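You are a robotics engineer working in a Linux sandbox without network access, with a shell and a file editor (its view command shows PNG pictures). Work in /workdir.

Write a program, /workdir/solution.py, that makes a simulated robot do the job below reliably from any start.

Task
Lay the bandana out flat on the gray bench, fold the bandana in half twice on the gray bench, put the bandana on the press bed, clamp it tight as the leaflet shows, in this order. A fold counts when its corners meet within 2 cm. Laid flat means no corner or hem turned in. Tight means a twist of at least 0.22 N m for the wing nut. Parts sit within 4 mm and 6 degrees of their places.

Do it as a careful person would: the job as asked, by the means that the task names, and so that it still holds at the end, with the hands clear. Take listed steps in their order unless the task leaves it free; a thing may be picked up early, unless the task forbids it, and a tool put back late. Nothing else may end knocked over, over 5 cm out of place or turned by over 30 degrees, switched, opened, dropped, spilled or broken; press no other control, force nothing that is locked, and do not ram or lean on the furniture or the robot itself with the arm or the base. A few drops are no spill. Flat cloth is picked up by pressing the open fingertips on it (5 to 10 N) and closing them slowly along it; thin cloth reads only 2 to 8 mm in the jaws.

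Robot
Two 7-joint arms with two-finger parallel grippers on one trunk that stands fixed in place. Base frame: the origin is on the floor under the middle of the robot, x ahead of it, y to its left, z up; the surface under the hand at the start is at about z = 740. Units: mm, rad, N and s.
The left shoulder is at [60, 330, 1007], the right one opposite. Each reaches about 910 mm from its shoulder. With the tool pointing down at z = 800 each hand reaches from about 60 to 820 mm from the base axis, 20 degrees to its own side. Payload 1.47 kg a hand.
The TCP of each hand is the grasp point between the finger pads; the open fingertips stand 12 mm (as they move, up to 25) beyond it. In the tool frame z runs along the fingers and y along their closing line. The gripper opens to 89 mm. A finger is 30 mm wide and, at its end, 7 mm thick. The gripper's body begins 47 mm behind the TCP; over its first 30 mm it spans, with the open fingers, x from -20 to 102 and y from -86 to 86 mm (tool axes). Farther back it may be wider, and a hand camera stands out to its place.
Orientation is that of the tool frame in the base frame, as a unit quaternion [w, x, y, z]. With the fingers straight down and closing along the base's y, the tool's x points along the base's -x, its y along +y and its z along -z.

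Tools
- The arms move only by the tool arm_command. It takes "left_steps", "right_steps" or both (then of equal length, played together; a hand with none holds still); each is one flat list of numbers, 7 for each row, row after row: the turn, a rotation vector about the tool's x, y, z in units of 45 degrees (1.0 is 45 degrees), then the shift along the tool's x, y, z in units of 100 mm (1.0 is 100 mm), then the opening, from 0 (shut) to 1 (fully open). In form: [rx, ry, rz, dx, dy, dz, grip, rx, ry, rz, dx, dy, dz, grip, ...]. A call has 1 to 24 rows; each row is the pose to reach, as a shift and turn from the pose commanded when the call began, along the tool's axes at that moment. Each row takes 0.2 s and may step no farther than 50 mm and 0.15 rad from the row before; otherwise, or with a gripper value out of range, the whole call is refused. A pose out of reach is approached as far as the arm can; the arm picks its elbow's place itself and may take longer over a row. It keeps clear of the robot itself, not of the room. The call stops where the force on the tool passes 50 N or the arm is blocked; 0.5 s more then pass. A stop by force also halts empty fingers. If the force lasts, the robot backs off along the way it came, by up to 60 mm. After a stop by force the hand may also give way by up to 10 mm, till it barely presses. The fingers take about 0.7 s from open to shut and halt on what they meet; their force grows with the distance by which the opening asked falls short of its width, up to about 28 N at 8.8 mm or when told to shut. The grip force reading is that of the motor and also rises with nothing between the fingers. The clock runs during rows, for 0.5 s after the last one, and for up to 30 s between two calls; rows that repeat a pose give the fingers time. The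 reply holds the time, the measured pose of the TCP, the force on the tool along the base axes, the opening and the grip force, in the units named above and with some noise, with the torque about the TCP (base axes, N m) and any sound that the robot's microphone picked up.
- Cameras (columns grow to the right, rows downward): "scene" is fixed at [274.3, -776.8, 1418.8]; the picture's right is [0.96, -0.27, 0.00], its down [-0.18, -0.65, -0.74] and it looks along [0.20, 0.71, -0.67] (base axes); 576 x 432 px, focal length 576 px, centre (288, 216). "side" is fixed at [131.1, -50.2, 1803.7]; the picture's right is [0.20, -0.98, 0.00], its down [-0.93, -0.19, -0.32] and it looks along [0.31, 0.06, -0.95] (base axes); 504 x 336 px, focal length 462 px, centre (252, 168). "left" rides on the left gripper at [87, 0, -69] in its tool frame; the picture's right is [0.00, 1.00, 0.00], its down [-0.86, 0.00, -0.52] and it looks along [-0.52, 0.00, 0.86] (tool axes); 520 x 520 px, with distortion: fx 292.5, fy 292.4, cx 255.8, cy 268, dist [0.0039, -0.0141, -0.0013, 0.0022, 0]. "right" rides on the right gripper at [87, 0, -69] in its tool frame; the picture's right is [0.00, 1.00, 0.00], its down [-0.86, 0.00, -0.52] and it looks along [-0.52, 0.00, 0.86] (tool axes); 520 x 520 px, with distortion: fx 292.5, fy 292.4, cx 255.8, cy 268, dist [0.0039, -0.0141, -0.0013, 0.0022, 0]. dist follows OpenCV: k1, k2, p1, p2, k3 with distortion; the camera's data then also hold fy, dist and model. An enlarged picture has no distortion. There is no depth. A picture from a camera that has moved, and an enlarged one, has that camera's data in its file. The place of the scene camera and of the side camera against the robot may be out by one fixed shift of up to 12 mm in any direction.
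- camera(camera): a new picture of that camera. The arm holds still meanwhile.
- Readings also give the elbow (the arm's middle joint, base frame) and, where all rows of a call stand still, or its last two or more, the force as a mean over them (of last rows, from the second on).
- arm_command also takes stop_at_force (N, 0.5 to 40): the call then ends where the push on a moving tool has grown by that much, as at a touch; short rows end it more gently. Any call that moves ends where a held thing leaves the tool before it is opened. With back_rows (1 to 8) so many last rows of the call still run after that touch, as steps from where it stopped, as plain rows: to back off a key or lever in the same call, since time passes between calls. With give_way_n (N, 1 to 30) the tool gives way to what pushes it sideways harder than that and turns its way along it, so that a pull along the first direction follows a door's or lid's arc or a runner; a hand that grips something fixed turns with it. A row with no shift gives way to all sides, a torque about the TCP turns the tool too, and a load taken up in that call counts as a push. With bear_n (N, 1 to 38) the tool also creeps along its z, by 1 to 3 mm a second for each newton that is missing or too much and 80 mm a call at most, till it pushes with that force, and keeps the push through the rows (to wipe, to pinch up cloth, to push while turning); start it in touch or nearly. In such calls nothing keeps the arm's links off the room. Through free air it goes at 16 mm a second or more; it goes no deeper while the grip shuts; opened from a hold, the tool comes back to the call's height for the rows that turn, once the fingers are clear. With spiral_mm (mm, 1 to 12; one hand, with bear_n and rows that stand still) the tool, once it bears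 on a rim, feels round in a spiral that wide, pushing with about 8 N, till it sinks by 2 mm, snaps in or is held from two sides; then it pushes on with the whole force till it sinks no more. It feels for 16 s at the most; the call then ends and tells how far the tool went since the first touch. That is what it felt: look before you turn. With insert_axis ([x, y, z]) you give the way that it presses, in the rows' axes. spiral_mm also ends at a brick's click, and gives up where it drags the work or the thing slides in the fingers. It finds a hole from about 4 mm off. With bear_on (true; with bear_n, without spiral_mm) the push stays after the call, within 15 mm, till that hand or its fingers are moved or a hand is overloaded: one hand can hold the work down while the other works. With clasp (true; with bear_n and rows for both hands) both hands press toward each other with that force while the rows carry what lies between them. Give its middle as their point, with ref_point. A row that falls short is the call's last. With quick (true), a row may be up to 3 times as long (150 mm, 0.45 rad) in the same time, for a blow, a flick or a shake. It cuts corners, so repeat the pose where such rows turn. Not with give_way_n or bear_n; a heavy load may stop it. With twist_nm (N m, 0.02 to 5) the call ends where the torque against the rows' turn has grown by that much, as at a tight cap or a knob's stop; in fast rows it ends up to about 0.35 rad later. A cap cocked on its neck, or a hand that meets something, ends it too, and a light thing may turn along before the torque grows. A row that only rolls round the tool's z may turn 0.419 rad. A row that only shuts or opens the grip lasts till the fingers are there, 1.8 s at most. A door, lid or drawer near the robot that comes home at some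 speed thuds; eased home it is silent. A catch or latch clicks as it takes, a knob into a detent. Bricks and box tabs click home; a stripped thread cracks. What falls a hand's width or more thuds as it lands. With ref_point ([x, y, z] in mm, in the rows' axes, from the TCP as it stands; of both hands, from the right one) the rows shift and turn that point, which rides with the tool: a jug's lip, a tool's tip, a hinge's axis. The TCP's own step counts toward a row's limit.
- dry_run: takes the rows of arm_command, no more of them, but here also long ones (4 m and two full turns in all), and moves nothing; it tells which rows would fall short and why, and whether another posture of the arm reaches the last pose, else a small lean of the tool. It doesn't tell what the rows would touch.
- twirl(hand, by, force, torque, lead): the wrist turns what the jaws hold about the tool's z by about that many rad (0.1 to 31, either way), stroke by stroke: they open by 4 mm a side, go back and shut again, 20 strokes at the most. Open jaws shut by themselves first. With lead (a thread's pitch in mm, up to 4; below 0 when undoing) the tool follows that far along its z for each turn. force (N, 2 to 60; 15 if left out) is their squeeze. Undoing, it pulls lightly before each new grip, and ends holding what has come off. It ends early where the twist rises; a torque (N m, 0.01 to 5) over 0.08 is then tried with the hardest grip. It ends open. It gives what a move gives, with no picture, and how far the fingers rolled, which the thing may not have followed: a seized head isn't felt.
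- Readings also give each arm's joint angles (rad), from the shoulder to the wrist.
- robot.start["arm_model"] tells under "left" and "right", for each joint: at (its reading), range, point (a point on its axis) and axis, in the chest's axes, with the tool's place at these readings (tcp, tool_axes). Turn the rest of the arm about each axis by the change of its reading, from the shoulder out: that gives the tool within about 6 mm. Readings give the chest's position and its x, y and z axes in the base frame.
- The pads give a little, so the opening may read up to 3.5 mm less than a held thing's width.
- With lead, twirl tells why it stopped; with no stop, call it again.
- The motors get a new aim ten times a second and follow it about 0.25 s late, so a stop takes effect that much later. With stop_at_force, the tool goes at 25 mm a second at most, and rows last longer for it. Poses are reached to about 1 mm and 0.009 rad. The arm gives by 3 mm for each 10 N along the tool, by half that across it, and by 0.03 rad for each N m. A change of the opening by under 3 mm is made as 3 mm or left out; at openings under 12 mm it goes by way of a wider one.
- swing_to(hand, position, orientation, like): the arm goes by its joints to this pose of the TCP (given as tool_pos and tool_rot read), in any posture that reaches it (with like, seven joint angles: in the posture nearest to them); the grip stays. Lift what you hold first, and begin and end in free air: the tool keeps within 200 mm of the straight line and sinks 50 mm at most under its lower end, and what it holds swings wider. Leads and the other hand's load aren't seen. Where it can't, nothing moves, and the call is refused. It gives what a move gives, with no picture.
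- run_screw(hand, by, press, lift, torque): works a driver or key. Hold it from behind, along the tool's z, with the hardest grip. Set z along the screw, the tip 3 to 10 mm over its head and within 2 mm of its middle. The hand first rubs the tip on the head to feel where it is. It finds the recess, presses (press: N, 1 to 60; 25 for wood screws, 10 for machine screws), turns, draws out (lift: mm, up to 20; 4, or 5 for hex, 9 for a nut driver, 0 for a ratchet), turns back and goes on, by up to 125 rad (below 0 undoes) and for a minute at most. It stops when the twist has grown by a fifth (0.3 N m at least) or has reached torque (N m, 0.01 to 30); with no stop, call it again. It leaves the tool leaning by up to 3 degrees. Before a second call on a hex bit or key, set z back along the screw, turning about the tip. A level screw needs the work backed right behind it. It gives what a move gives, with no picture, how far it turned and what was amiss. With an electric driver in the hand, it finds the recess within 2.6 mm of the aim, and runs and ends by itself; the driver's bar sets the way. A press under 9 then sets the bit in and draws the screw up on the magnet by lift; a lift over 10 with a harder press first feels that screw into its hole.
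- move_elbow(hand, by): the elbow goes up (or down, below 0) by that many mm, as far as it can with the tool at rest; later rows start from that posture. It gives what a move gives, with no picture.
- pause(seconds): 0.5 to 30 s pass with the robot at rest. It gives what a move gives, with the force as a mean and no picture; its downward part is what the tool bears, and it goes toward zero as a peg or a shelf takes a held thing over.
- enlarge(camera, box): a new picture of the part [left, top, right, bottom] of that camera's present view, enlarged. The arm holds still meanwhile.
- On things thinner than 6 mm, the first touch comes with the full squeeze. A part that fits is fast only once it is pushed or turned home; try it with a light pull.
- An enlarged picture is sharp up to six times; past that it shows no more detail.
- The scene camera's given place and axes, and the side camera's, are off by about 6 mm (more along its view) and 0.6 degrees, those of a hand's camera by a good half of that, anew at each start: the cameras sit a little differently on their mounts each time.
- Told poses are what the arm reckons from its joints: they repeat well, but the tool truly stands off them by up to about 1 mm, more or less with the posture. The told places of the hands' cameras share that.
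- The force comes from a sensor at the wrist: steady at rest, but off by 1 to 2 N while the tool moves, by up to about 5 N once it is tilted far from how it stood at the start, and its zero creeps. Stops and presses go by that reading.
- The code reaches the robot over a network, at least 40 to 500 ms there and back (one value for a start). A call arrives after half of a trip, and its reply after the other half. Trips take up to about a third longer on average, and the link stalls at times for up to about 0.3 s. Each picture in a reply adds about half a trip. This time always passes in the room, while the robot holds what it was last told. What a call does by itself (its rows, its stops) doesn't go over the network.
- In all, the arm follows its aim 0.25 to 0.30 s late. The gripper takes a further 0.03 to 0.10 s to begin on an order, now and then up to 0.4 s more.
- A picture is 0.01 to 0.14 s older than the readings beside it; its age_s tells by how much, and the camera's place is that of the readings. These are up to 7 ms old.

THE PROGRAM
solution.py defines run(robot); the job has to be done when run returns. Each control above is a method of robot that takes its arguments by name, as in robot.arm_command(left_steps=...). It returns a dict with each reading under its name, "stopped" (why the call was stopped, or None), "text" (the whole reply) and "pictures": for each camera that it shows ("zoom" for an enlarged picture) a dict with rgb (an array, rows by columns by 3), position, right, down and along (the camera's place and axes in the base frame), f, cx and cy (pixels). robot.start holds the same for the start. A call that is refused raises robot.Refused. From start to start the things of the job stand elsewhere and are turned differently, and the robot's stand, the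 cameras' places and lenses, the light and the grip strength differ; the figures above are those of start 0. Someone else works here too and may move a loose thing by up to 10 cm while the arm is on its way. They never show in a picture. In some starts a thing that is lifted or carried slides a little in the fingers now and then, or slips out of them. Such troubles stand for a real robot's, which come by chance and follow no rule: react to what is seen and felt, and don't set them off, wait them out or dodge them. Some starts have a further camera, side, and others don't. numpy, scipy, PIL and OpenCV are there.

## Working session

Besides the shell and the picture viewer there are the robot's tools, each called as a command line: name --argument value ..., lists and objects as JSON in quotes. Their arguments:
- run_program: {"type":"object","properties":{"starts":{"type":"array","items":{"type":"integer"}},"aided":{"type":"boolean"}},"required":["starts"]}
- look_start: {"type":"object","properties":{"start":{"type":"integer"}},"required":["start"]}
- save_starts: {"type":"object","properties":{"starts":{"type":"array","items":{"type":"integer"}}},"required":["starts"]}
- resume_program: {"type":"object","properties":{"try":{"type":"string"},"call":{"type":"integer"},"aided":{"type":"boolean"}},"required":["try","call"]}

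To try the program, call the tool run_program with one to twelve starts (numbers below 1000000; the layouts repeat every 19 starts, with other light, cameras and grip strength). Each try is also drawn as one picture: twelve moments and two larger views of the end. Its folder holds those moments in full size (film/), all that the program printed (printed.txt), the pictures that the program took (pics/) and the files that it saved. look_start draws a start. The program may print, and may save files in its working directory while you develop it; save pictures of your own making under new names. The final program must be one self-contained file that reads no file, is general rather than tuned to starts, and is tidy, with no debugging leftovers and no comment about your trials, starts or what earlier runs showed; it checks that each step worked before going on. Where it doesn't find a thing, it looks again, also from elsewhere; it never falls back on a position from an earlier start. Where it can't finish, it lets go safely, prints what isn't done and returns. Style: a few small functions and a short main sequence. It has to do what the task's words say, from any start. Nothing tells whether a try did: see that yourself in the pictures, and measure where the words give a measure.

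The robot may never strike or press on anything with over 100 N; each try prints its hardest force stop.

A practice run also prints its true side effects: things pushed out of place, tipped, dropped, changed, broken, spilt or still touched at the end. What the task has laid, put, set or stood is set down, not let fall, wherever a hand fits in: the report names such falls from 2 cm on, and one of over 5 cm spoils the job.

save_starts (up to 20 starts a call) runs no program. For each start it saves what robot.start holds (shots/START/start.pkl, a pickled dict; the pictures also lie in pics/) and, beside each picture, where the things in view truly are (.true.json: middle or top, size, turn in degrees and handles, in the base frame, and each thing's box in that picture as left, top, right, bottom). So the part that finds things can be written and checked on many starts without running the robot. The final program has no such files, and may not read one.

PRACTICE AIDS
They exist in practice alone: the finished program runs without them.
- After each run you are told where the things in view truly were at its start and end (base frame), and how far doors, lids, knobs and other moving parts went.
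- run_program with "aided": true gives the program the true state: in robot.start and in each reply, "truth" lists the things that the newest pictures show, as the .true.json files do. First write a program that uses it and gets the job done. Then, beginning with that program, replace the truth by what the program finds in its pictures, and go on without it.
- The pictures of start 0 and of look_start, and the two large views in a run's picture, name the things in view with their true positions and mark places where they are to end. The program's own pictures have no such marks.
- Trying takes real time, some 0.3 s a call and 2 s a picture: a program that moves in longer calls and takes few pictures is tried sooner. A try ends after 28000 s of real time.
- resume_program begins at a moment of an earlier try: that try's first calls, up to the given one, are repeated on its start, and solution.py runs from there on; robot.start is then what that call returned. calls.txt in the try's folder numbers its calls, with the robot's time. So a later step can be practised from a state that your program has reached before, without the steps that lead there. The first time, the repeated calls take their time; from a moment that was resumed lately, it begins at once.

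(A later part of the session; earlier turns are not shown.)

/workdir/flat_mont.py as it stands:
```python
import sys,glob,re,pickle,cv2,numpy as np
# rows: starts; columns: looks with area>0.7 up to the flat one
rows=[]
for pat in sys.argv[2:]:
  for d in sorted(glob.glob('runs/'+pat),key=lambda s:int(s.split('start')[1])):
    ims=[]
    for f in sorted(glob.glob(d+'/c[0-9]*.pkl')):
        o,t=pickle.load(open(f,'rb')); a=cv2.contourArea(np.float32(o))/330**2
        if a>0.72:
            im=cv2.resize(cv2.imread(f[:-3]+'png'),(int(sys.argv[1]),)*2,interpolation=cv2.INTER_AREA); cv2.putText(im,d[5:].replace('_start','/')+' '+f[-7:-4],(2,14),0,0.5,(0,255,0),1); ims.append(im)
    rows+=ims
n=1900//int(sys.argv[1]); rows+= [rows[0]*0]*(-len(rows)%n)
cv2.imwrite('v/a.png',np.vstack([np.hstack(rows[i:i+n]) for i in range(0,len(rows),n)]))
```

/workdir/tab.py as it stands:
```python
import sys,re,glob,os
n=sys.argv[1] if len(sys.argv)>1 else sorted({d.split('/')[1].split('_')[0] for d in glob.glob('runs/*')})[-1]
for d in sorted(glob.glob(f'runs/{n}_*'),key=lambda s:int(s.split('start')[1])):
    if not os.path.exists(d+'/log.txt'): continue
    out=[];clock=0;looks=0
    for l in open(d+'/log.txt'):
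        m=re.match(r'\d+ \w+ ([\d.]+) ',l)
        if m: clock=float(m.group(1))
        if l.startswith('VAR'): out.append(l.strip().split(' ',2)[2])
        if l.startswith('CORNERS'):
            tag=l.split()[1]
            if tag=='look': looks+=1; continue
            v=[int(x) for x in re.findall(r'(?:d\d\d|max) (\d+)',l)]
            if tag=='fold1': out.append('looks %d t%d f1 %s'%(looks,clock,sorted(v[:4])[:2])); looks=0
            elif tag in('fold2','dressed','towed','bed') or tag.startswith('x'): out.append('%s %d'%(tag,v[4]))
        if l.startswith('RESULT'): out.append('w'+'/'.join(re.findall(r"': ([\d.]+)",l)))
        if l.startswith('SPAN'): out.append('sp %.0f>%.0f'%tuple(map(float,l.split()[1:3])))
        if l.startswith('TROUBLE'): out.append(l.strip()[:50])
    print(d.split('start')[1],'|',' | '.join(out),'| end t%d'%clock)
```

run_program --starts '[32,33,34,35,36,37,38,39,40,43,46,50]' --aided true

```text
start 32: the program ran to its end; ended at 333 s after 119 calls; force stops 0; side effects: bandana is still touched; picture: runs/036_start32/film.png
truly, at the start (base frame, mm): bandana middle [557.0, 69.0, 762.0], its own corners [[509.0, 167.0, 741.0], [551.0, 86.0, 741.0], [618.0, -32.0, 741.0], [529.0, 105.0, 786.0]], 18% lying open; gray bench top [718.0, 40.0, 740.0], turned -90.0 degrees; press bed top [533.0, -285.0, 756.0], turned -90.0 degrees; diamond resist plate middle [535.0, 310.0, 770.0], turned -94.0 degrees; pressure puck middle [406.0, 260.0, 757.0], turned -94.0 degrees; clamp bar middle [546.0, 445.0, 762.0], turned -94.0 degrees; stop collar middle [456.0, 387.0, 757.0], turned -94.0 degrees; steel washer middle [615.0, 244.0, 757.0], turned -94.0 degrees; stop collar middle [625.0, 374.0, 757.0],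 turned -94.0 degrees; steel washer middle [675.0, 239.0, 757.0], turned -94.0 degrees; wing nut middle [358.0, 461.0, 750.0], turned -94.0 degrees; wing nut middle [828.0, 396.0, 748.0], turned 145.0 degrees; press parts board middle [538.0, 345.0, 750.0], turned -94.0 degrees; shibori press middle [533.0, -285.0, 782.0], turned -90.0 degrees
truly, at the end (base frame, mm): bandana middle [550.0, -274.0, 761.0], its own corners [[534.0, -166.0, 766.0], [538.0, -186.0, 760.0], [539.0, -161.0, 758.0], [539.0, -172.0, 767.0]], 26% lying open; gray bench top [718.0, 40.0, 740.0], turned -90.0 degrees; press bed top [533.0, -285.0, 756.0], turned -90.0 degrees; diamond resist plate middle [535.0, 310.0, 770.0], turned -94.0 degrees; pressure puck middle [406.0, 260.0, 757.0], turned -94.0 degrees; clamp bar middle [546.0, 445.0, 762.0], turned -94.0 degrees; stop collar middle [456.0, 387.0, 757.0], turned -94.0 degrees; steel washer middle [615.0, 244.0, 757.0], turned -94.0 degrees; stop collar middle [625.0, 374.0, 757.0], turned -94.0 degrees; steel washer middle [675.0, 239.0, 757.0], turned -94.0 degrees; wing nut middle [358.0, 461.0, 750.0], turned -94.0 degrees; wing nut middle [828.0, 396.0, 748.0], turned 145.0 degrees; shibori press middle [533.0, -285.0, 782.0], turned -90.0 degrees; press parts board middle [538.0, 345.0, 750.0], turned -94.0 degrees; press leaflet middle [843.0, -87.0, 873.0], turned -81.0 degrees
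exception, see log

start 33: the program ran to its end; ended at 372 s after 123 calls; force stops 0; side effects: bandana is still touched; picture: runs/036_start33/film.png
truly, at the start (base frame, mm): bandana middle [439.0, -18.0, 763.0], its own corners [[331.0, 9.0, 741.0], [413.0, 1.0, 741.0], [553.0, -63.0, 741.0], [412.0, 11.0, 781.0]], 18% lying open; gray bench top [668.0, -10.0, 740.0], turned -90.0 degrees; press bed top [483.0, -335.0, 756.0], turned -90.0 degrees; diamond resist plate middle [509.0, 311.0, 770.0], turned -89.0 degrees; pressure puck middle [319.0, 256.0, 754.0], turned -1.0 degrees; clamp bar middle [507.0, 446.0, 762.0], turned -89.0 degrees; stop collar middle [423.0, 379.0, 757.0], turned -89.0 degrees; steel washer middle [595.0, 252.0, 757.0], turned -89.0 degrees; stop collar middle [593.0, 382.0, 757.0], turned -89.0 degrees; steel washer middle [655.0, 253.0, 757.0], turned -89.0 degrees; wing nut middle [295.0, 313.0, 748.0], turned 72.0 degrees; wing nut middle [646.0, 158.0, 748.0], turned -136.0 degrees; press parts board middle [508.0, 346.0, 750.0], turned -89.0 degrees; shibori press middle [483.0, -335.0, 782.0], turned -90.0 degrees
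truly, at the end (base frame, mm): bandana middle [467.0, -54.0, 845.0], its own corners [[446.0, 31.0, 784.0], [448.0, 31.0, 779.0], [460.0, 31.0, 776.0], [460.0, 32.0, 789.0]], 8% lying open; gray bench top [668.0, -10.0, 740.0], turned -90.0 degrees; press bed top [483.0, -335.0, 756.0], turned -90.0 degrees; diamond resist plate middle [509.0, 311.0, 770.0], turned -89.0 degrees; pressure puck middle [319.0, 256.0, 754.0], turned -1.0 degrees; clamp bar middle [507.0, 446.0, 762.0], turned -89.0 degrees; stop collar middle [423.0, 379.0, 757.0], turned -89.0 degrees; steel washer middle [595.0, 252.0, 757.0], turned -89.0 degrees; stop collar middle [593.0, 382.0, 757.0], turned -89.0 degrees; steel washer middle [655.0, 253.0, 757.0], turned -89.0 degrees; wing nut middle [295.0, 313.0, 748.0], turned 72.0 degrees; wing nut middle [653.0, 161.0, 748.0], turned -122.0 degrees; shibori press middle [483.0, -335.0, 782.0], turned -90.0 degrees; press leaflet middle [830.0, 15.0, 873.0], turned -94.0 degrees; press parts board middle [508.0, 346.0, 750.0], turned -89.0 degrees
exception, see log

start 34: the program ran to its end; ended at 331 s after 114 calls; force stops 0; side effects: bandana is still touched; picture: runs/036_start34/film.png
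truly, at the start (base frame, mm): bandana middle [527.0, 12.0, 760.0], its own corners [[418.0, 37.0, 750.0], [521.0, 19.0, 741.0], [641.0, 3.0, 741.0], [478.0, 21.0, 770.0]], 18% lying open; gray bench top [668.0, 40.0, 740.0], turned -90.0 degrees; press bed top [483.0, -285.0, 756.0], turned -90.0 degrees; diamond resist plate middle [474.0, 325.0, 770.0], turned -88.0 degrees; pressure puck middle [351.0, 262.0, 757.0], turned -88.0 degrees; clamp bar middle [471.0, 460.0, 762.0], turned -88.0 degrees; stop collar middle [387.0, 393.0, 757.0], turned -88.0 degrees; steel washer middle [561.0, 268.0, 757.0], turned -88.0 degrees; stop collar middle [557.0, 398.0, 757.0], turned -88.0 degrees; steel washer middle [621.0, 269.0, 757.0], turned -88.0 degrees; wing nut middle [296.0, 329.0, 756.0], turned -3.0 degrees; wing nut middle [694.0, 398.0, 748.0], turned 102.0 degrees; shibori press middle [483.0, -285.0, 782.0], turned -90.0 degrees; press parts board middle [473.0, 360.0, 750.0], turned -88.0 degrees; press leaflet middle [843.0, -49.0, 873.0], turned -81.0 degrees
truly, at the end (base frame, mm): bandana middle [511.0, -72.0, 750.0], its own corners [[411.0, -25.0, 744.0], [427.0, -20.0, 741.0], [438.0, 22.0, 741.0], [443.0, -21.0, 741.0]], 24% lying open; gray bench top [668.0, 40.0, 740.0], turned -90.0 degrees; press bed top [483.0, -285.0, 756.0], turned -90.0 degrees; diamond resist plate middle [474.0, 325.0, 770.0], turned -88.0 degrees; pressure puck middle [351.0, 262.0, 757.0], turned -88.0 degrees; clamp bar middle [471.0, 460.0, 762.0], turned -88.0 degrees; stop collar middle [387.0, 393.0, 757.0], turned -88.0 degrees; steel washer middle [561.0, 268.0, 757.0], turned -88.0 degrees; stop collar middle [557.0, 398.0, 757.0], turned -88.0 degrees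; steel washer middle [621.0, 269.0, 757.0], turned -88.0 degrees; wing nut middle [296.0, 329.0, 756.0], turned -3.0 degrees; wing nut middle [694.0, 398.0, 748.0], turned 102.0 degrees; shibori press middle [483.0, -285.0, 782.0], turned -90.0 degrees; press leaflet middle [843.0, -49.0, 873.0], turned -81.0 degrees; press parts board middle [473.0, 360.0, 750.0], turned -88.0 degrees
exception, see log

start 35: the program ran to its end; ended at 280 s after 105 calls; force stops 0; side effects: none; picture: runs/036_start35/film.png
truly, at the start (base frame, mm): bandana middle [492.0, 99.0, 761.0], its own corners [[387.0, 153.0, 741.0], [484.0, 126.0, 741.0], [546.0, -11.0, 745.0], [455.0, 127.0, 765.0]], 19% lying open; gray bench top [618.0, 90.0, 740.0], turned -90.0 degrees; press bed top [433.0, -235.0, 756.0], turned -90.0 degrees; diamond resist plate middle [445.0, 413.0, 770.0], turned -85.0 degrees; pressure puck middle [326.0, 342.0, 757.0], turned -85.0 degrees; clamp bar middle [433.0, 547.0, 762.0], turned -85.0 degrees; stop collar middle [354.0, 475.0, 757.0], turned -85.0 degrees; steel washer middle [535.0, 361.0, 757.0], turned -85.0 degrees; stop collar middle [524.0, 490.0, 757.0], turned -85.0 degrees; steel washer middle [595.0, 366.0, 757.0], turned -85.0 degrees; wing nut middle [253.0, 373.0, 750.0], turned 104.0 degrees; wing nut middle [696.0, 446.0, 748.0], turned 151.0 degrees; press parts board middle [442.0, 448.0, 750.0], turned -85.0 degrees; shibori press middle [433.0, -235.0, 782.0], turned -90.0 degrees; press leaflet middle [737.0, -10.0, 873.0], turned -92.0 degrees
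truly, at the end (base frame, mm): bandana middle [449.0, -226.0, 760.0], its own corners [[435.0, -115.0, 759.0], [462.0, -119.0, 758.0], [446.0, -114.0, 757.0], [447.0, -119.0, 758.0]], 27% lying open; gray bench top [618.0, 90.0, 740.0], turned -90.0 degrees; press bed top [433.0, -235.0, 756.0], turned -90.0 degrees; diamond resist plate middle [445.0, 413.0, 770.0], turned -85.0 degrees; pressure puck middle [326.0, 342.0, 757.0], turned -85.0 degrees; clamp bar middle [433.0, 547.0, 762.0], turned -85.0 degrees; stop collar middle [354.0, 475.0, 757.0], turned -85.0 degrees; steel washer middle [535.0, 361.0, 757.0], turned -85.0 degrees; stop collar middle [524.0, 490.0, 757.0], turned -85.0 degrees; steel washer middle [595.0, 366.0, 757.0], turned -85.0 degrees; wing nut middle [253.0, 373.0, 750.0], turned 104.0 degrees; wing nut middle [696.0, 446.0, 748.0], turned 151.0 degrees; press parts board middle [442.0, 448.0, 750.0], turned -85.0 degrees; shibori press middle [433.0, -235.0, 782.0], turned -90.0 degrees

start 36: the program ran to its end; ended at 347 s after 119 calls; force stops 0; side effects: bandana is still touched; picture: runs/036_start36/film.png
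truly, at the start (base frame, mm): bandana middle [508.0, 31.0, 759.0], its own corners [[382.0, 21.0, 749.0], [494.0, 44.0, 741.0], [635.0, -16.0, 741.0], [450.0, 37.0, 775.0]], 20% lying open; gray bench top [718.0, 40.0, 740.0], turned -90.0 degrees; press bed top [533.0, -285.0, 756.0], turned -90.0 degrees; diamond resist plate middle [527.0, 305.0, 770.0], turned -91.0 degrees; pressure puck middle [401.0, 247.0, 757.0], turned -91.0 degrees; clamp bar middle [530.0, 440.0, 762.0], turned -91.0 degrees; stop collar middle [443.0, 376.0, 757.0], turned -91.0 degrees; steel washer middle [611.0, 243.0, 757.0], turned -91.0 degrees; stop collar middle [613.0, 373.0, 757.0], turned -91.0 degrees; steel washer middle [670.0, 241.0, 757.0], turned -91.0 degrees; wing nut middle [414.0, 500.0, 748.0], turned -174.0 degrees; wing nut middle [812.0, 311.0, 748.0], turned -14.0 degrees; shibori press middle [533.0, -285.0, 782.0], turned -90.0 degrees; press parts board middle [528.0, 340.0, 750.0], turned -91.0 degrees; press leaflet middle [888.0, -3.0, 873.0], turned -93.0 degrees
truly, at the end (base frame, mm): bandana middle [572.0, -266.0, 761.0], its own corners [[566.0, -158.0, 761.0], [563.0, -160.0, 760.0], [561.0, -156.0, 760.0], [576.0, -159.0, 748.0]], 25% lying open; gray bench top [718.0, 40.0, 740.0], turned -90.0 degrees; press bed top [533.0, -285.0, 756.0], turned -90.0 degrees; diamond resist plate middle [527.0, 305.0, 770.0], turned -91.0 degrees; pressure puck middle [401.0, 247.0, 757.0], turned -91.0 degrees; clamp bar middle [530.0, 440.0, 762.0], turned -91.0 degrees; stop collar middle [443.0, 376.0, 757.0], turned -91.0 degrees; steel washer middle [611.0, 243.0, 757.0], turned -91.0 degrees; stop collar middle [613.0, 373.0, 757.0], turned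 -91.0 degrees; steel washer middle [670.0, 241.0, 757.0], turned -91.0 degrees; wing nut middle [414.0, 500.0, 748.0], turned -174.0 degrees; wing nut middle [812.0, 311.0, 748.0], turned -14.0 degrees; shibori press middle [533.0, -285.0, 782.0], turned -90.0 degrees; press parts board middle [528.0, 340.0, 750.0], turned -91.0 degrees
exception, see log

start 37: the program ran to its end; ended at 349 s after 110 calls; force stops 0; side effects: none; picture: runs/036_start37/film.png
truly, at the start (base frame, mm): bandana middle [471.0, -21.0, 764.0], its own corners [[364.0, 28.0, 750.0], [453.0, -22.0, 741.0], [576.0, -71.0, 741.0], [425.0, -5.0, 792.0]], 18% lying open; gray bench top [618.0, 40.0, 740.0], turned -90.0 degrees; press bed top [433.0, -285.0, 756.0], turned -90.0 degrees; diamond resist plate middle [414.0, 344.0, 770.0], turned -92.0 degrees; pressure puck middle [286.0, 289.0, 757.0], turned -92.0 degrees; clamp bar middle [419.0, 479.0, 762.0], turned -92.0 degrees; stop collar middle [331.0, 417.0, 757.0], turned -92.0 degrees; steel washer middle [496.0, 281.0, 757.0], turned -92.0 degrees; stop collar middle [501.0, 411.0, 757.0], turned -92.0 degrees; steel washer middle [556.0, 278.0, 757.0], turned -92.0 degrees; wing nut middle [369.0, 243.0, 748.0], turned -28.0 degrees; wing nut middle [707.0, 481.0, 748.0], turned 56.0 degrees; press parts board middle [415.0, 379.0, 750.0], turned -92.0 degrees; shibori press middle [433.0, -285.0, 782.0], turned -90.0 degrees; press leaflet middle [750.0, -42.0, 873.0], turned -83.0 degrees
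truly, at the end (base frame, mm): bandana middle [422.0, 8.0, 743.0], its own corners [[268.0, 174.0, 742.0], [272.0, -138.0, 751.0], [585.0, -162.0, 744.0], [574.0, 171.0, 741.0]], 91% lying open; gray bench top [618.0, 40.0, 740.0], turned -90.0 degrees; press bed top [433.0, -285.0, 756.0], turned -90.0 degrees; diamond resist plate middle [414.0, 344.0, 770.0], turned -92.0 degrees; pressure puck middle [286.0, 289.0, 757.0], turned -92.0 degrees; clamp bar middle [419.0, 479.0, 762.0], turned -92.0 degrees; stop collar middle [331.0, 417.0, 757.0], turned -92.0 degrees; steel washer middle [496.0, 281.0, 757.0], turned -92.0 degrees; stop collar middle [501.0, 411.0, 757.0], turned -92.0 degrees; steel washer middle [556.0, 278.0, 757.0], turned -92.0 degrees; wing nut middle [365.0, 238.0, 748.0], turned 8.0 degrees; wing nut middle [707.0, 481.0, 748.0], turned 56.0 degrees; shibori press middle [433.0, -285.0, 782.0], turned -90.0 degrees; press parts board middle [415.0, 379.0, 750.0], turned -92.0 degrees
exception, see log

start 38: the program ran to its end; ended at 307 s after 101 calls; force stops 0; side effects: none; picture: runs/036_start38/film.png
truly, at the start (base frame, mm): bandana middle [508.0, 29.0, 767.0], its own corners [[420.0, 99.0, 741.0], [506.0, 31.0, 741.0], [565.0, -64.0, 741.0], [513.0, 75.0, 779.0]], 17% lying open; gray bench top [618.0, -10.0, 740.0], turned -90.0 degrees; press bed top [433.0, -335.0, 756.0], turned -90.0 degrees; diamond resist plate middle [438.0, 283.0, 770.0], turned -85.0 degrees; pressure puck middle [319.0, 211.0, 757.0], turned -85.0 degrees; clamp bar middle [425.0, 417.0, 762.0], turned -85.0 degrees; stop collar middle [347.0, 345.0, 757.0], turned -85.0 degrees; steel washer middle [528.0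, 230.0, 757.0], turned -85.0 degrees; stop collar middle [516.0, 360.0, 757.0], turned -85.0 degrees; steel washer middle [587.0, 236.0, 757.0], turned -85.0 degrees; wing nut middle [244.0, 289.0, 748.0], turned 0.0 degrees; wing nut middle [663.0, 260.0, 748.0], turned 60.0 degrees; shibori press middle [433.0, -335.0, 782.0], turned -90.0 degrees; press leaflet middle [770.0, -76.0, 873.0], turned -75.0 degrees; press parts board middle [434.0, 317.0, 750.0], turned -85.0 degrees
truly, at the end (base frame, mm): bandana middle [466.0, -317.0, 760.0], its own corners [[462.0, -203.0, 756.0], [486.0, -215.0, 758.0], [459.0, -205.0, 758.0], [460.0, -208.0, 758.0]], 27% lying open; gray bench top [618.0, -10.0, 740.0], turned -90.0 degrees; press bed top [433.0, -335.0, 756.0], turned -90.0 degrees; diamond resist plate middle [438.0, 283.0, 770.0], turned -85.0 degrees; pressure puck middle [319.0, 211.0, 757.0], turned -85.0 degrees; clamp bar middle [425.0, 417.0, 762.0], turned -85.0 degrees; stop collar middle [347.0, 345.0, 757.0], turned -85.0 degrees; steel washer middle [528.0, 230.0, 757.0], turned -85.0 degrees; stop collar middle [516.0, 360.0, 757.0], turned -85.0 degrees; steel washer middle [587.0, 236.0, 757.0], turned -85.0 degrees; wing nut middle [244.0, 289.0, 748.0], turned 0.0 degrees; wing nut middle [663.0, 260.0, 748.0], turned 60.0 degrees; press parts board middle [434.0, 317.0, 750.0], turned -85.0 degrees; shibori press middle [433.0, -335.0, 782.0], turned -90.0 degrees
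exception, see log

start 39: the program ran to its end; ended at 383 s after 133 calls; force stops 0; side effects: bandana is still touched; picture: runs/036_start39/film.png
truly, at the start (base frame, mm): bandana middle [399.0, 95.0, 760.0], its own corners [[308.0, 144.0, 742.0], [394.0, 98.0, 741.0], [501.0, 36.0, 741.0], [353.0, 109.0, 770.0]], 18% lying open; gray bench top [618.0, 90.0, 740.0], turned -90.0 degrees; press bed top [433.0, -235.0, 756.0], turned -90.0 degrees; diamond resist plate middle [433.0, 380.0, 770.0], turned -90.0 degrees; pressure puck middle [308.0, 320.0, 757.0], turned -90.0 degrees; clamp bar middle [433.0, 515.0, 762.0], turned -90.0 degrees; stop collar middle [348.0, 450.0, 757.0], turned -90.0 degrees; steel washer middle [518.0, 320.0, 757.0], turned -90.0 degrees; stop collar middle [518.0, 450.0, 757.0], turned -90.0 degrees; steel washer middle [578.0, 320.0, 757.0], turned -90.0 degrees; wing nut middle [255.0, 393.0, 756.0], turned 98.0 degrees; wing nut middle [672.0, 339.0, 748.0], turned 33.0 degrees; press parts board middle [433.0, 415.0, 750.0], turned -90.0 degrees; shibori press middle [433.0, -235.0, 782.0], turned -90.0 degrees; press leaflet middle [747.0, 51.0, 873.0], turned -89.0 degrees
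truly, at the end (base frame, mm): bandana middle [491.0, 84.0, 1006.0], its own corners [[491.0, -71.0, 1117.0], [523.0, -53.0, 860.0], [485.0, 255.0, 869.0], [490.0, 226.0, 1123.0]], 12% lying open; gray bench top [618.0, 90.0, 740.0], turned -90.0 degrees; press bed top [433.0, -235.0, 756.0], turned -90.0 degrees; diamond resist plate middle [433.0, 380.0, 770.0], turned -90.0 degrees; pressure puck middle [308.0, 320.0, 757.0], turned -90.0 degrees; clamp bar middle [433.0, 515.0, 762.0], turned -90.0 degrees; stop collar middle [348.0, 450.0, 757.0], turned -90.0 degrees; steel washer middle [518.0, 320.0, 757.0], turned -90.0 degrees; stop collar middle [518.0, 450.0, 757.0], turned -90.0 degrees; steel washer middle [578.0, 320.0, 757.0], turned -90.0 degrees; wing nut middle [255.0, 393.0, 756.0], turned 98.0 degrees; wing nut middle [672.0, 339.0, 748.0], turned 33.0 degrees; press leaflet middle [747.0, 51.0, 873.0], turned -89.0 degrees; shibori press middle [433.0, -235.0, 782.0], turned -90.0 degrees; press parts board middle [433.0, 415.0, 750.0], turned -90.0 degrees
exception, see log

start 40: the program ran to its end; ended at 403 s after 132 calls; force stops 0; side effects: bandana is still touched; picture: runs/036_start40/film.png
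truly, at the start (base frame, mm): bandana middle [485.0, 127.0, 765.0], its own corners [[379.0, 160.0, 747.0], [464.0, 138.0, 741.0], [597.0, 84.0, 741.0], [445.0, 159.0, 781.0]], 17% lying open; gray bench top [668.0, 140.0, 740.0], turned -90.0 degrees; press bed top [483.0, -185.0, 756.0], turned -90.0 degrees; diamond resist plate middle [481.0, 426.0, 770.0], turned -92.0 degrees; pressure puck middle [353.0, 371.0, 757.0], turned -92.0 degrees; clamp bar middle [486.0, 561.0, 762.0], turned -92.0 degrees; stop collar middle [398.0, 499.0, 757.0], turned -92.0 degrees; steel washer middle [563.0, 362.0, 757.0], turned -92.0 degrees; stop collar middle [568.0, 492.0, 757.0], turned -92.0 degrees; steel washer middle [623.0, 360.0, 757.0], turned -92.0 degrees; wing nut middle [291.0, 387.0, 748.0], turned 6.0 degrees; wing nut middle [678.0, 575.0, 748.0], turned 21.0 degrees; press parts board middle [482.0, 461.0, 750.0], turned -92.0 degrees; shibori press middle [483.0, -185.0, 782.0], turned -90.0 degrees; press leaflet middle [794.0, 74.0, 873.0], turned -82.0 degrees
truly, at the end (base frame, mm): bandana middle [451.0, 133.0, 741.0], its own corners [[285.0, -33.0, 742.0], [617.0, -28.0, 741.0], [615.0, 295.0, 741.0], [283.0, 293.0, 741.0]], 99% lying open; gray bench top [668.0, 140.0, 740.0], turned -90.0 degrees; press bed top [483.0, -185.0, 756.0], turned -90.0 degrees; diamond resist plate middle [481.0, 426.0, 770.0], turned -92.0 degrees; pressure puck middle [353.0, 371.0, 757.0], turned -92.0 degrees; clamp bar middle [486.0, 561.0, 762.0], turned -92.0 degrees; stop collar middle [398.0, 499.0, 757.0], turned -92.0 degrees; steel washer middle [563.0, 362.0, 757.0], turned -92.0 degrees; stop collar middle [568.0, 492.0, 757.0], turned -92.0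 degrees; steel washer middle [623.0, 360.0, 757.0], turned -92.0 degrees; wing nut middle [291.0, 387.0, 748.0], turned 6.0 degrees; wing nut middle [678.0, 575.0, 748.0], turned 21.0 degrees; shibori press middle [483.0, -185.0, 782.0], turned -90.0 degrees; press parts board middle [482.0, 461.0, 750.0], turned -92.0 degrees
exception, see log

start 43: the program ran to its end; ended at 263 s after 101 calls; force stops 0; side effects: none; picture: runs/036_start43/film.png
truly, at the start (base frame, mm): bandana middle [513.0, 151.0, 763.0], its own corners [[399.0, 208.0, 751.0], [509.0, 167.0, 741.0], [604.0, 75.0, 741.0], [489.0, 162.0, 788.0]], 19% lying open; gray bench top [618.0, 140.0, 740.0], turned -90.0 degrees; press bed top [433.0, -185.0, 756.0], turned -90.0 degrees; diamond resist plate middle [439.0, 441.0, 770.0], turned -88.0 degrees; pressure puck middle [316.0, 376.0, 757.0], turned -88.0 degrees; clamp bar middle [434.0, 576.0, 762.0], turned -88.0 degrees; stop collar middle [351.0, 508.0, 757.0], turned -88.0 degrees; steel washer middle [526.0, 384.0, 757.0], turned -88.0 degrees; stop collar middle [521.0, 514.0, 757.0], turned -88.0 degrees; steel washer middle [586.0, 386.0, 757.0], turned -88.0 degrees; wing nut middle [245.0, 367.0, 748.0], turned 103.0 degrees; wing nut middle [635.0, 418.0, 750.0], turned -99.0 degrees; shibori press middle [433.0, -185.0, 782.0], turned -90.0 degrees; press leaflet middle [768.0, 194.0, 873.0], turned -86.0 degrees; press parts board middle [438.0, 476.0, 750.0], turned -88.0 degrees
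truly, at the end (base frame, mm): bandana middle [459.0, -185.0, 764.0], its own corners [[414.0, -95.0, 760.0], [428.0, -81.0, 759.0], [429.0, -71.0, 758.0], [420.0, -96.0, 761.0]], 24% lying open; gray bench top [618.0, 140.0, 740.0], turned -90.0 degrees; press bed top [433.0, -185.0, 756.0], turned -90.0 degrees; diamond resist plate middle [439.0, 441.0, 770.0], turned -88.0 degrees; pressure puck middle [316.0, 376.0, 757.0], turned -88.0 degrees; clamp bar middle [434.0, 576.0, 762.0], turned -88.0 degrees; stop collar middle [351.0, 508.0, 757.0], turned -88.0 degrees; steel washer middle [526.0, 384.0, 757.0], turned -88.0 degrees; stop collar middle [521.0, 514.0, 757.0], turned -88.0 degrees; steel washer middle [586.0, 386.0, 757.0], turned -88.0 degrees; wing nut middle [245.0, 367.0, 748.0], turned 103.0 degrees; wing nut middle [635.0, 418.0, 750.0], turned -99.0 degrees; press parts board middle [438.0, 476.0, 750.0], turned -88.0 degrees; shibori press middle [433.0, -185.0, 782.0], turned -90.0 degrees

start 46: the program ran to its end; ended at 346 s after 124 calls; force stops 0; side effects: bandana is still touched; picture: runs/036_start46/film.png
truly, at the start (base frame, mm): bandana middle [566.0, 159.0, 764.0], its own corners [[466.0, 214.0, 743.0], [559.0, 161.0, 741.0], [671.0, 100.0, 741.0], [546.0, 163.0, 796.0]], 18% lying open; gray bench top [718.0, 190.0, 740.0], turned -90.0 degrees; press bed top [533.0, -135.0, 756.0], turned -90.0 degrees; diamond resist plate middle [528.0, 490.0, 770.0], turned -91.0 degrees; pressure puck middle [354.0, 392.0, 754.0], turned 96.0 degrees; clamp bar middle [531.0, 625.0, 762.0], turned -91.0 degrees; stop collar middle [444.0, 562.0, 757.0], turned -91.0 degrees; steel washer middle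 [612.0, 429.0, 757.0], turned -91.0 degrees; stop collar middle [614.0, 559.0, 757.0], turned -91.0 degrees; steel washer middle [672.0, 427.0, 757.0], turned -91.0 degrees; wing nut middle [348.0, 533.0, 756.0], turned -107.0 degrees; wing nut middle [763.0, 524.0, 748.0], turned -79.0 degrees; shibori press middle [533.0, -135.0, 782.0], turned -90.0 degrees; press parts board middle [529.0, 525.0, 750.0], turned -91.0 degrees
truly, at the end (base frame, mm): bandana middle [492.0, 163.0, 741.0], its own corners [[663.0, 60.0, 745.0], [644.0, 318.0, 751.0], [318.0, 316.0, 741.0], [341.0, 42.0, 747.0]], 90% lying open; gray bench top [718.0, 190.0, 740.0], turned -90.0 degrees; press bed top [533.0, -135.0, 756.0], turned -90.0 degrees; diamond resist plate middle [528.0, 490.0, 770.0], turned -91.0 degrees; pressure puck middle [354.0, 392.0, 754.0], turned 96.0 degrees; clamp bar middle [531.0, 625.0, 762.0], turned -91.0 degrees; stop collar middle [444.0, 562.0, 757.0], turned -91.0 degrees; steel washer middle [612.0, 429.0, 757.0], turned -91.0 degrees; stop collar middle [614.0, 559.0, 757.0], turned -91.0 degrees; steel washer middle [672.0, 427.0, 757.0], turned -91.0 degrees; wing nut middle [348.0, 533.0, 756.0], turned -107.0 degrees; wing nut middle [763.0, 524.0, 748.0], turned -79.0 degrees; shibori press middle [533.0, -135.0, 782.0], turned -90.0 degrees; press leaflet middle [891.0, 82.0, 873.0], turned -106.0 degrees
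exception, see log

start 50: the program ran to its end; ended at 371 s after 125 calls; force stops 0; side effects: bandana is still touched; picture: runs/036_start50/film.png
truly, at the start (base frame, mm): bandana middle [568.0, 127.0, 766.0], its own corners [[481.0, 193.0, 751.0], [558.0, 133.0, 741.0], [645.0, 76.0, 741.0], [562.0, 153.0, 799.0]], 14% lying open; gray bench top [718.0, 140.0, 740.0], turned -90.0 degrees; press bed top [533.0, -185.0, 756.0], turned -90.0 degrees; diamond resist plate middle [560.0, 468.0, 770.0], turned 89.0 degrees; pressure puck middle [537.0, 344.0, 755.0], turned -99.0 degrees; clamp bar middle [530.0, 580.0, 762.0], turned -96.0 degrees; stop collar middle [438.0, 525.0, 757.0], turned -96.0 degrees; steel washer middle [593.0, 377.0, 757.0], turned -96.0 degrees; stop collar middle [607.0, 506.0, 757.0], turned -96.0 degrees; steel washer middle [652.0, 370.0, 757.0], turned -96.0 degrees; wing nut middle [356.0, 488.0, 756.0], turned 75.0 degrees; wing nut middle [828.0, 383.0, 748.0], turned 114.0 degrees; shibori press middle [533.0, -185.0, 782.0], turned -90.0 degrees; press parts board middle [519.0, 480.0, 750.0], turned -96.0 degrees; press leaflet middle [865.0, 26.0, 873.0], turned -92.0 degrees
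truly, at the end (base frame, mm): bandana middle [511.0, 134.0, 742.0], its own corners [[673.0, 287.0, 741.0], [368.0, 277.0, 752.0], [347.0, -31.0, 741.0], [681.0, -27.0, 743.0]], 94% lying open; gray bench top [718.0, 140.0, 740.0], turned -90.0 degrees; press bed top [533.0, -185.0, 756.0], turned -90.0 degrees; diamond resist plate middle [560.0, 468.0, 770.0], turned 89.0 degrees; pressure puck middle [537.0, 344.0, 755.0], turned -99.0 degrees; clamp bar middle [530.0, 580.0, 762.0], turned -96.0 degrees; stop collar middle [438.0, 525.0, 757.0], turned -96.0 degrees; steel washer middle [593.0, 377.0, 757.0], turned -96.0 degrees; stop collar middle [607.0, 506.0, 757.0], turned -96.0 degrees; steel washer middle [652.0, 370.0, 757.0], turned -96.0 degrees; wing nut middle [356.0, 488.0, 756.0], turned 75.0 degrees; wing nut middle [828.0, 383.0, 748.0], turned 114.0 degrees; shibori press middle [533.0, -185.0, 782.0], turned -90.0 degrees; press parts board middle [519.0, 480.0, 750.0], turned -96.0 degrees
exception, see log
```

```bash
cd /workdir; python3 tab.py; for d in runs/036_*; do tail -2 $d/log.txt | cut -c1-100 | tr '\n' ' '; echo; done
```

```text
32 | {'order': 'ACBA'} | looks 6 t215 f1 [7, 30] | w4.3/3.5 | sp 127>151 | xA 27 | xC 28 | xB 29 | fold2 27 | end t328
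33 | {'order': 'ABCA'} | looks 9 t332 f1 [2, 11] | w3.2/5.2 | end t369
34 | {'order': 'ACBA'} | looks 7 t268 f1 [3, 7] | w0.0/2.9 | sp 129>169 | xA 39 | end t326
35 | {'order': 'ABCA'} | looks 4 t144 f1 [3, 21] | w11.2/3.1 | w1.9/3.1 | sp 128>158 | xA 38 | xB 57 | xC 67 | fold2 38 | bed 27 | end t279
36 | {'order': 'BCAB'} | looks 6 t234 f1 [7, 15] | w3.2/3.2 | sp 131>153 | xB 17 | xC 25 | xA 13 | fold2 15 | end t345
37 | {'order': 'BCAB'} | end t347
38 | {'order': 'BCAB'} | looks 4 t176 f1 [4, 15] | w2.8/2.8 | sp 129>151 | xB 37 | xC 31 | xA 26 | fold2 37 | end t304
39 | {'order': 'BCAB'} | end t378
40 | {'order': 'ACBA'} | end t400
43 | {'order': 'ACBA'} | looks 4 t142 f1 [6, 8] | w3.2/3.2 | sp 125>151 | xA 26 | xC 21 | xB 25 | fold2 20 | bed 28 | end t263
46 | {'order': 'ACBA'} | end t344
50 | {'order': 'ABCA'} | end t367
SystemError: time cap  
SystemError: time cap  
SystemError: time cap  
CORNERS bed [[435, -115, 759], [462, -119, 758], [446, -114, 757], [447, -119, 758]] d01 27 d23 5 d0 press [ 426.5 -234.2] 100.91978570557417 
SystemError: time cap  
SystemError: time cap  
SystemError: time cap  
SystemError: time cap  
SystemError: time cap  
CORNERS bed [[414, -95, 760], [428, -81, 759], [429, -71, 758], [420, -96, 761]] d01 20 d23 27 d03 6 press [ 435.7 -186. ] 106.9994638340576 
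SystemError: time cap  
SystemError: time cap  
```

```bash
cd /workdir; python3 flat_mont.py 210 '036_start37' '036_start39' '036_start40' '036_start46' '036_start50' '036_start33'; for s in 32 33 35 36 38; do grep -E '^CORNERS (look|hang|laid|fold1)|^hands|^PINCH' runs/036_start$s/log.txt | grep -B6 'CORNERS fold1' | cut -c1-130; echo; done
```

```text
CORNERS look [[357, -150, 741], [686, -133, 749], [684, 192, 741], [353, 185, 743]] d01 330 d23 331 d03 335 d12 325 max 473 top 75
PINCH 0 [(48, 1.9, [-0.0, 0.0]), (48, 1.9, [-0.0, -0.0])]
CORNERS hang [[347, 188, 765], [673, 176, 772], [685, 192, 774], [353, 189, 772]] d01 326 d23 332 d03 9 d12 20 max 338 top 934 ope
hands [365.9 192.2 917.6 180.    0.1 -25.2   0. ] [ 654.1  192.3  917.9 -180.    -6.1  -30.4    0. ]
CORNERS laid [[344, 66, 744], [658, 47, 741], [682, 66, 741], [350, 66, 745]] d01 315 d23 332 d03 6 d12 31 max 338 top 764 open 0.
hands [366.1 -82.5 748.3 180.    0.  -15.1   0. ] [ 654.2  -82.6  748.6 -180.     0.   -15.1    0. ]
CORNERS fold1 [[344, 67, 744], [658, 47, 741], [681, 66, 741], [351, 67, 745]] d01 315 d23 330 d03 7 d12 30 max 337 top 753 open 0

CORNERS look [[283, 144, 741], [280, -185, 741], [613, -188, 741], [608, 146, 743]] d01 329 d23 334 d03 325 d12 333 max 468 top 74
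PINCH 0 [(48, 2.0, [-0.0, 0.0]), (48, 2.0, [-0.0, -0.0])]
CORNERS hang [[303, 165, 771], [306, 147, 765], [637, 156, 767], [631, 163, 773]] d01 19 d23 11 d03 328 d12 331 max 334 top 933 op
hands [320.9 145.2 917.2 179.9  -0.1 -25.1   0. ] [ 609.8  145.5  917.7 -180.     0.   -25.1    0. ]
CORNERS laid [[301, 19, 742], [303, 19, 741], [641, 15, 741], [632, 20, 744]] d01 2 d23 11 d03 331 d12 338 max 340 top 764 open 0.
hands [ 320.6 -129.7  748.6  180.     0.   -15.     0. ] [ 609.5 -129.4  748.4 -180.     0.   -15.1    0. ]
CORNERS fold1 [[301, 19, 742], [303, 19, 741], [641, 15, 741], [632, 20, 744]] d01 2 d23 11 d03 331 d12 338 max 340 top 757 open 0

CORNERS look [[256, 234, 741], [577, 216, 758], [586, -102, 744], [256, -96, 741]] d01 322 d23 330 d03 330 d12 318 max 471 top 758
PINCH 0 [(48, 1.9, [-0.0, -0.0]), (48, 1.9, [-0.0, -0.0])]
CORNERS hang [[255, 244, 770], [580, 270, 778], [591, 236, 768], [264, 235, 765]] d01 326 d23 327 d03 14 d12 37 max 336 top 931 op
hands [287.  240.7 916.8 180.   -0.  -25.    0. ] [ 573.1  240.5  916.4 -180.     0.   -24.9    0. ]
CORNERS laid [[256, 115, 741], [582, 106, 758], [594, 111, 741], [259, 114, 741]] d01 327 d23 335 d03 3 d12 21 max 338 top 764 ope
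hands [287.2 -34.3 748.3 180.    0.  -15.    0. ] [ 572.7  -34.3  748.7 -180.    -0.   -15.     0. ]
CORNERS fold1 [[256, 115, 741], [582, 106, 758], [594, 111, 741], [259, 114, 741]] d01 327 d23 335 d03 3 d12 21 max 338 top 758 op

CORNERS look [[374, 216, 741], [360, -113, 741], [690, -132, 745], [702, 198, 749]] d01 329 d23 330 d03 329 d12 331 max 470 top 75
PINCH 0 [(48, 2.0, [-0.0, 0.0]), (48, 2.0, [-0.0, -0.0])]
CORNERS hang [[346, 189, 772], [352, 190, 767], [683, 176, 769], [675, 206, 771]] d01 8 d23 31 d03 329 d12 331 max 337 top 931 ope
hands [657.5 192.5 916.8 180.   -0.1 -25.    0. ] [ 362.6  192.2  916.4 -180.     0.1  -25.     0. ]
CORNERS laid [[344, 66, 742], [350, 62, 741], [685, 61, 741], [676, 66, 751]] d01 7 d23 14 d03 332 d12 335 max 341 top 765 open 0.
hands [657.8 -82.5 749.4 180.  -11.6  -7.    0. ] [ 362.1  -82.6  749.5 -180.1    0.   -15.     0. ]
CORNERS fold1 [[344, 66, 742], [350, 62, 741], [685, 61, 741], [676, 67, 751]] d01 7 d23 15 d03 332 d12 335 max 341 top 756 open 0

CORNERS look [[584, -212, 741], [599, 115, 741], [282, 145, 741], [257, -180, 741]] d01 327 d23 326 d03 329 d12 318 max 468 top 74
PINCH 0 [(48, 2.0, [-0.0, 0.0]), (48, 2.0, [-0.0, 0.0])]
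CORNERS hang [[602, 134, 768], [585, 148, 773], [262, 158, 771], [269, 148, 767]] d01 23 d23 13 d03 333 d12 323 max 341 top 932 op
hands [284.8 141.4 916.7 180.1   0.  -25.    0. ] [ 574.6  141.8  916.4 -179.9    0.   -25.     0. ]
CORNERS laid [[603, 14, 741], [588, 14, 742], [262, 14, 741], [266, 12, 741]] d01 15 d23 4 d03 337 d12 326 max 341 top 765 open 0.
hands [ 284.8 -133.7  749.5  180.     0.1  -14.9    0. ] [ 575.  -133.3  748.6 -180.    -0.1  -15.     0. ]
CORNERS fold1 [[603, 14, 741], [588, 15, 742], [262, 13, 741], [265, 11, 741]] d01 15 d23 4 d03 338 d12 326 max 341 top 758 open 0
```

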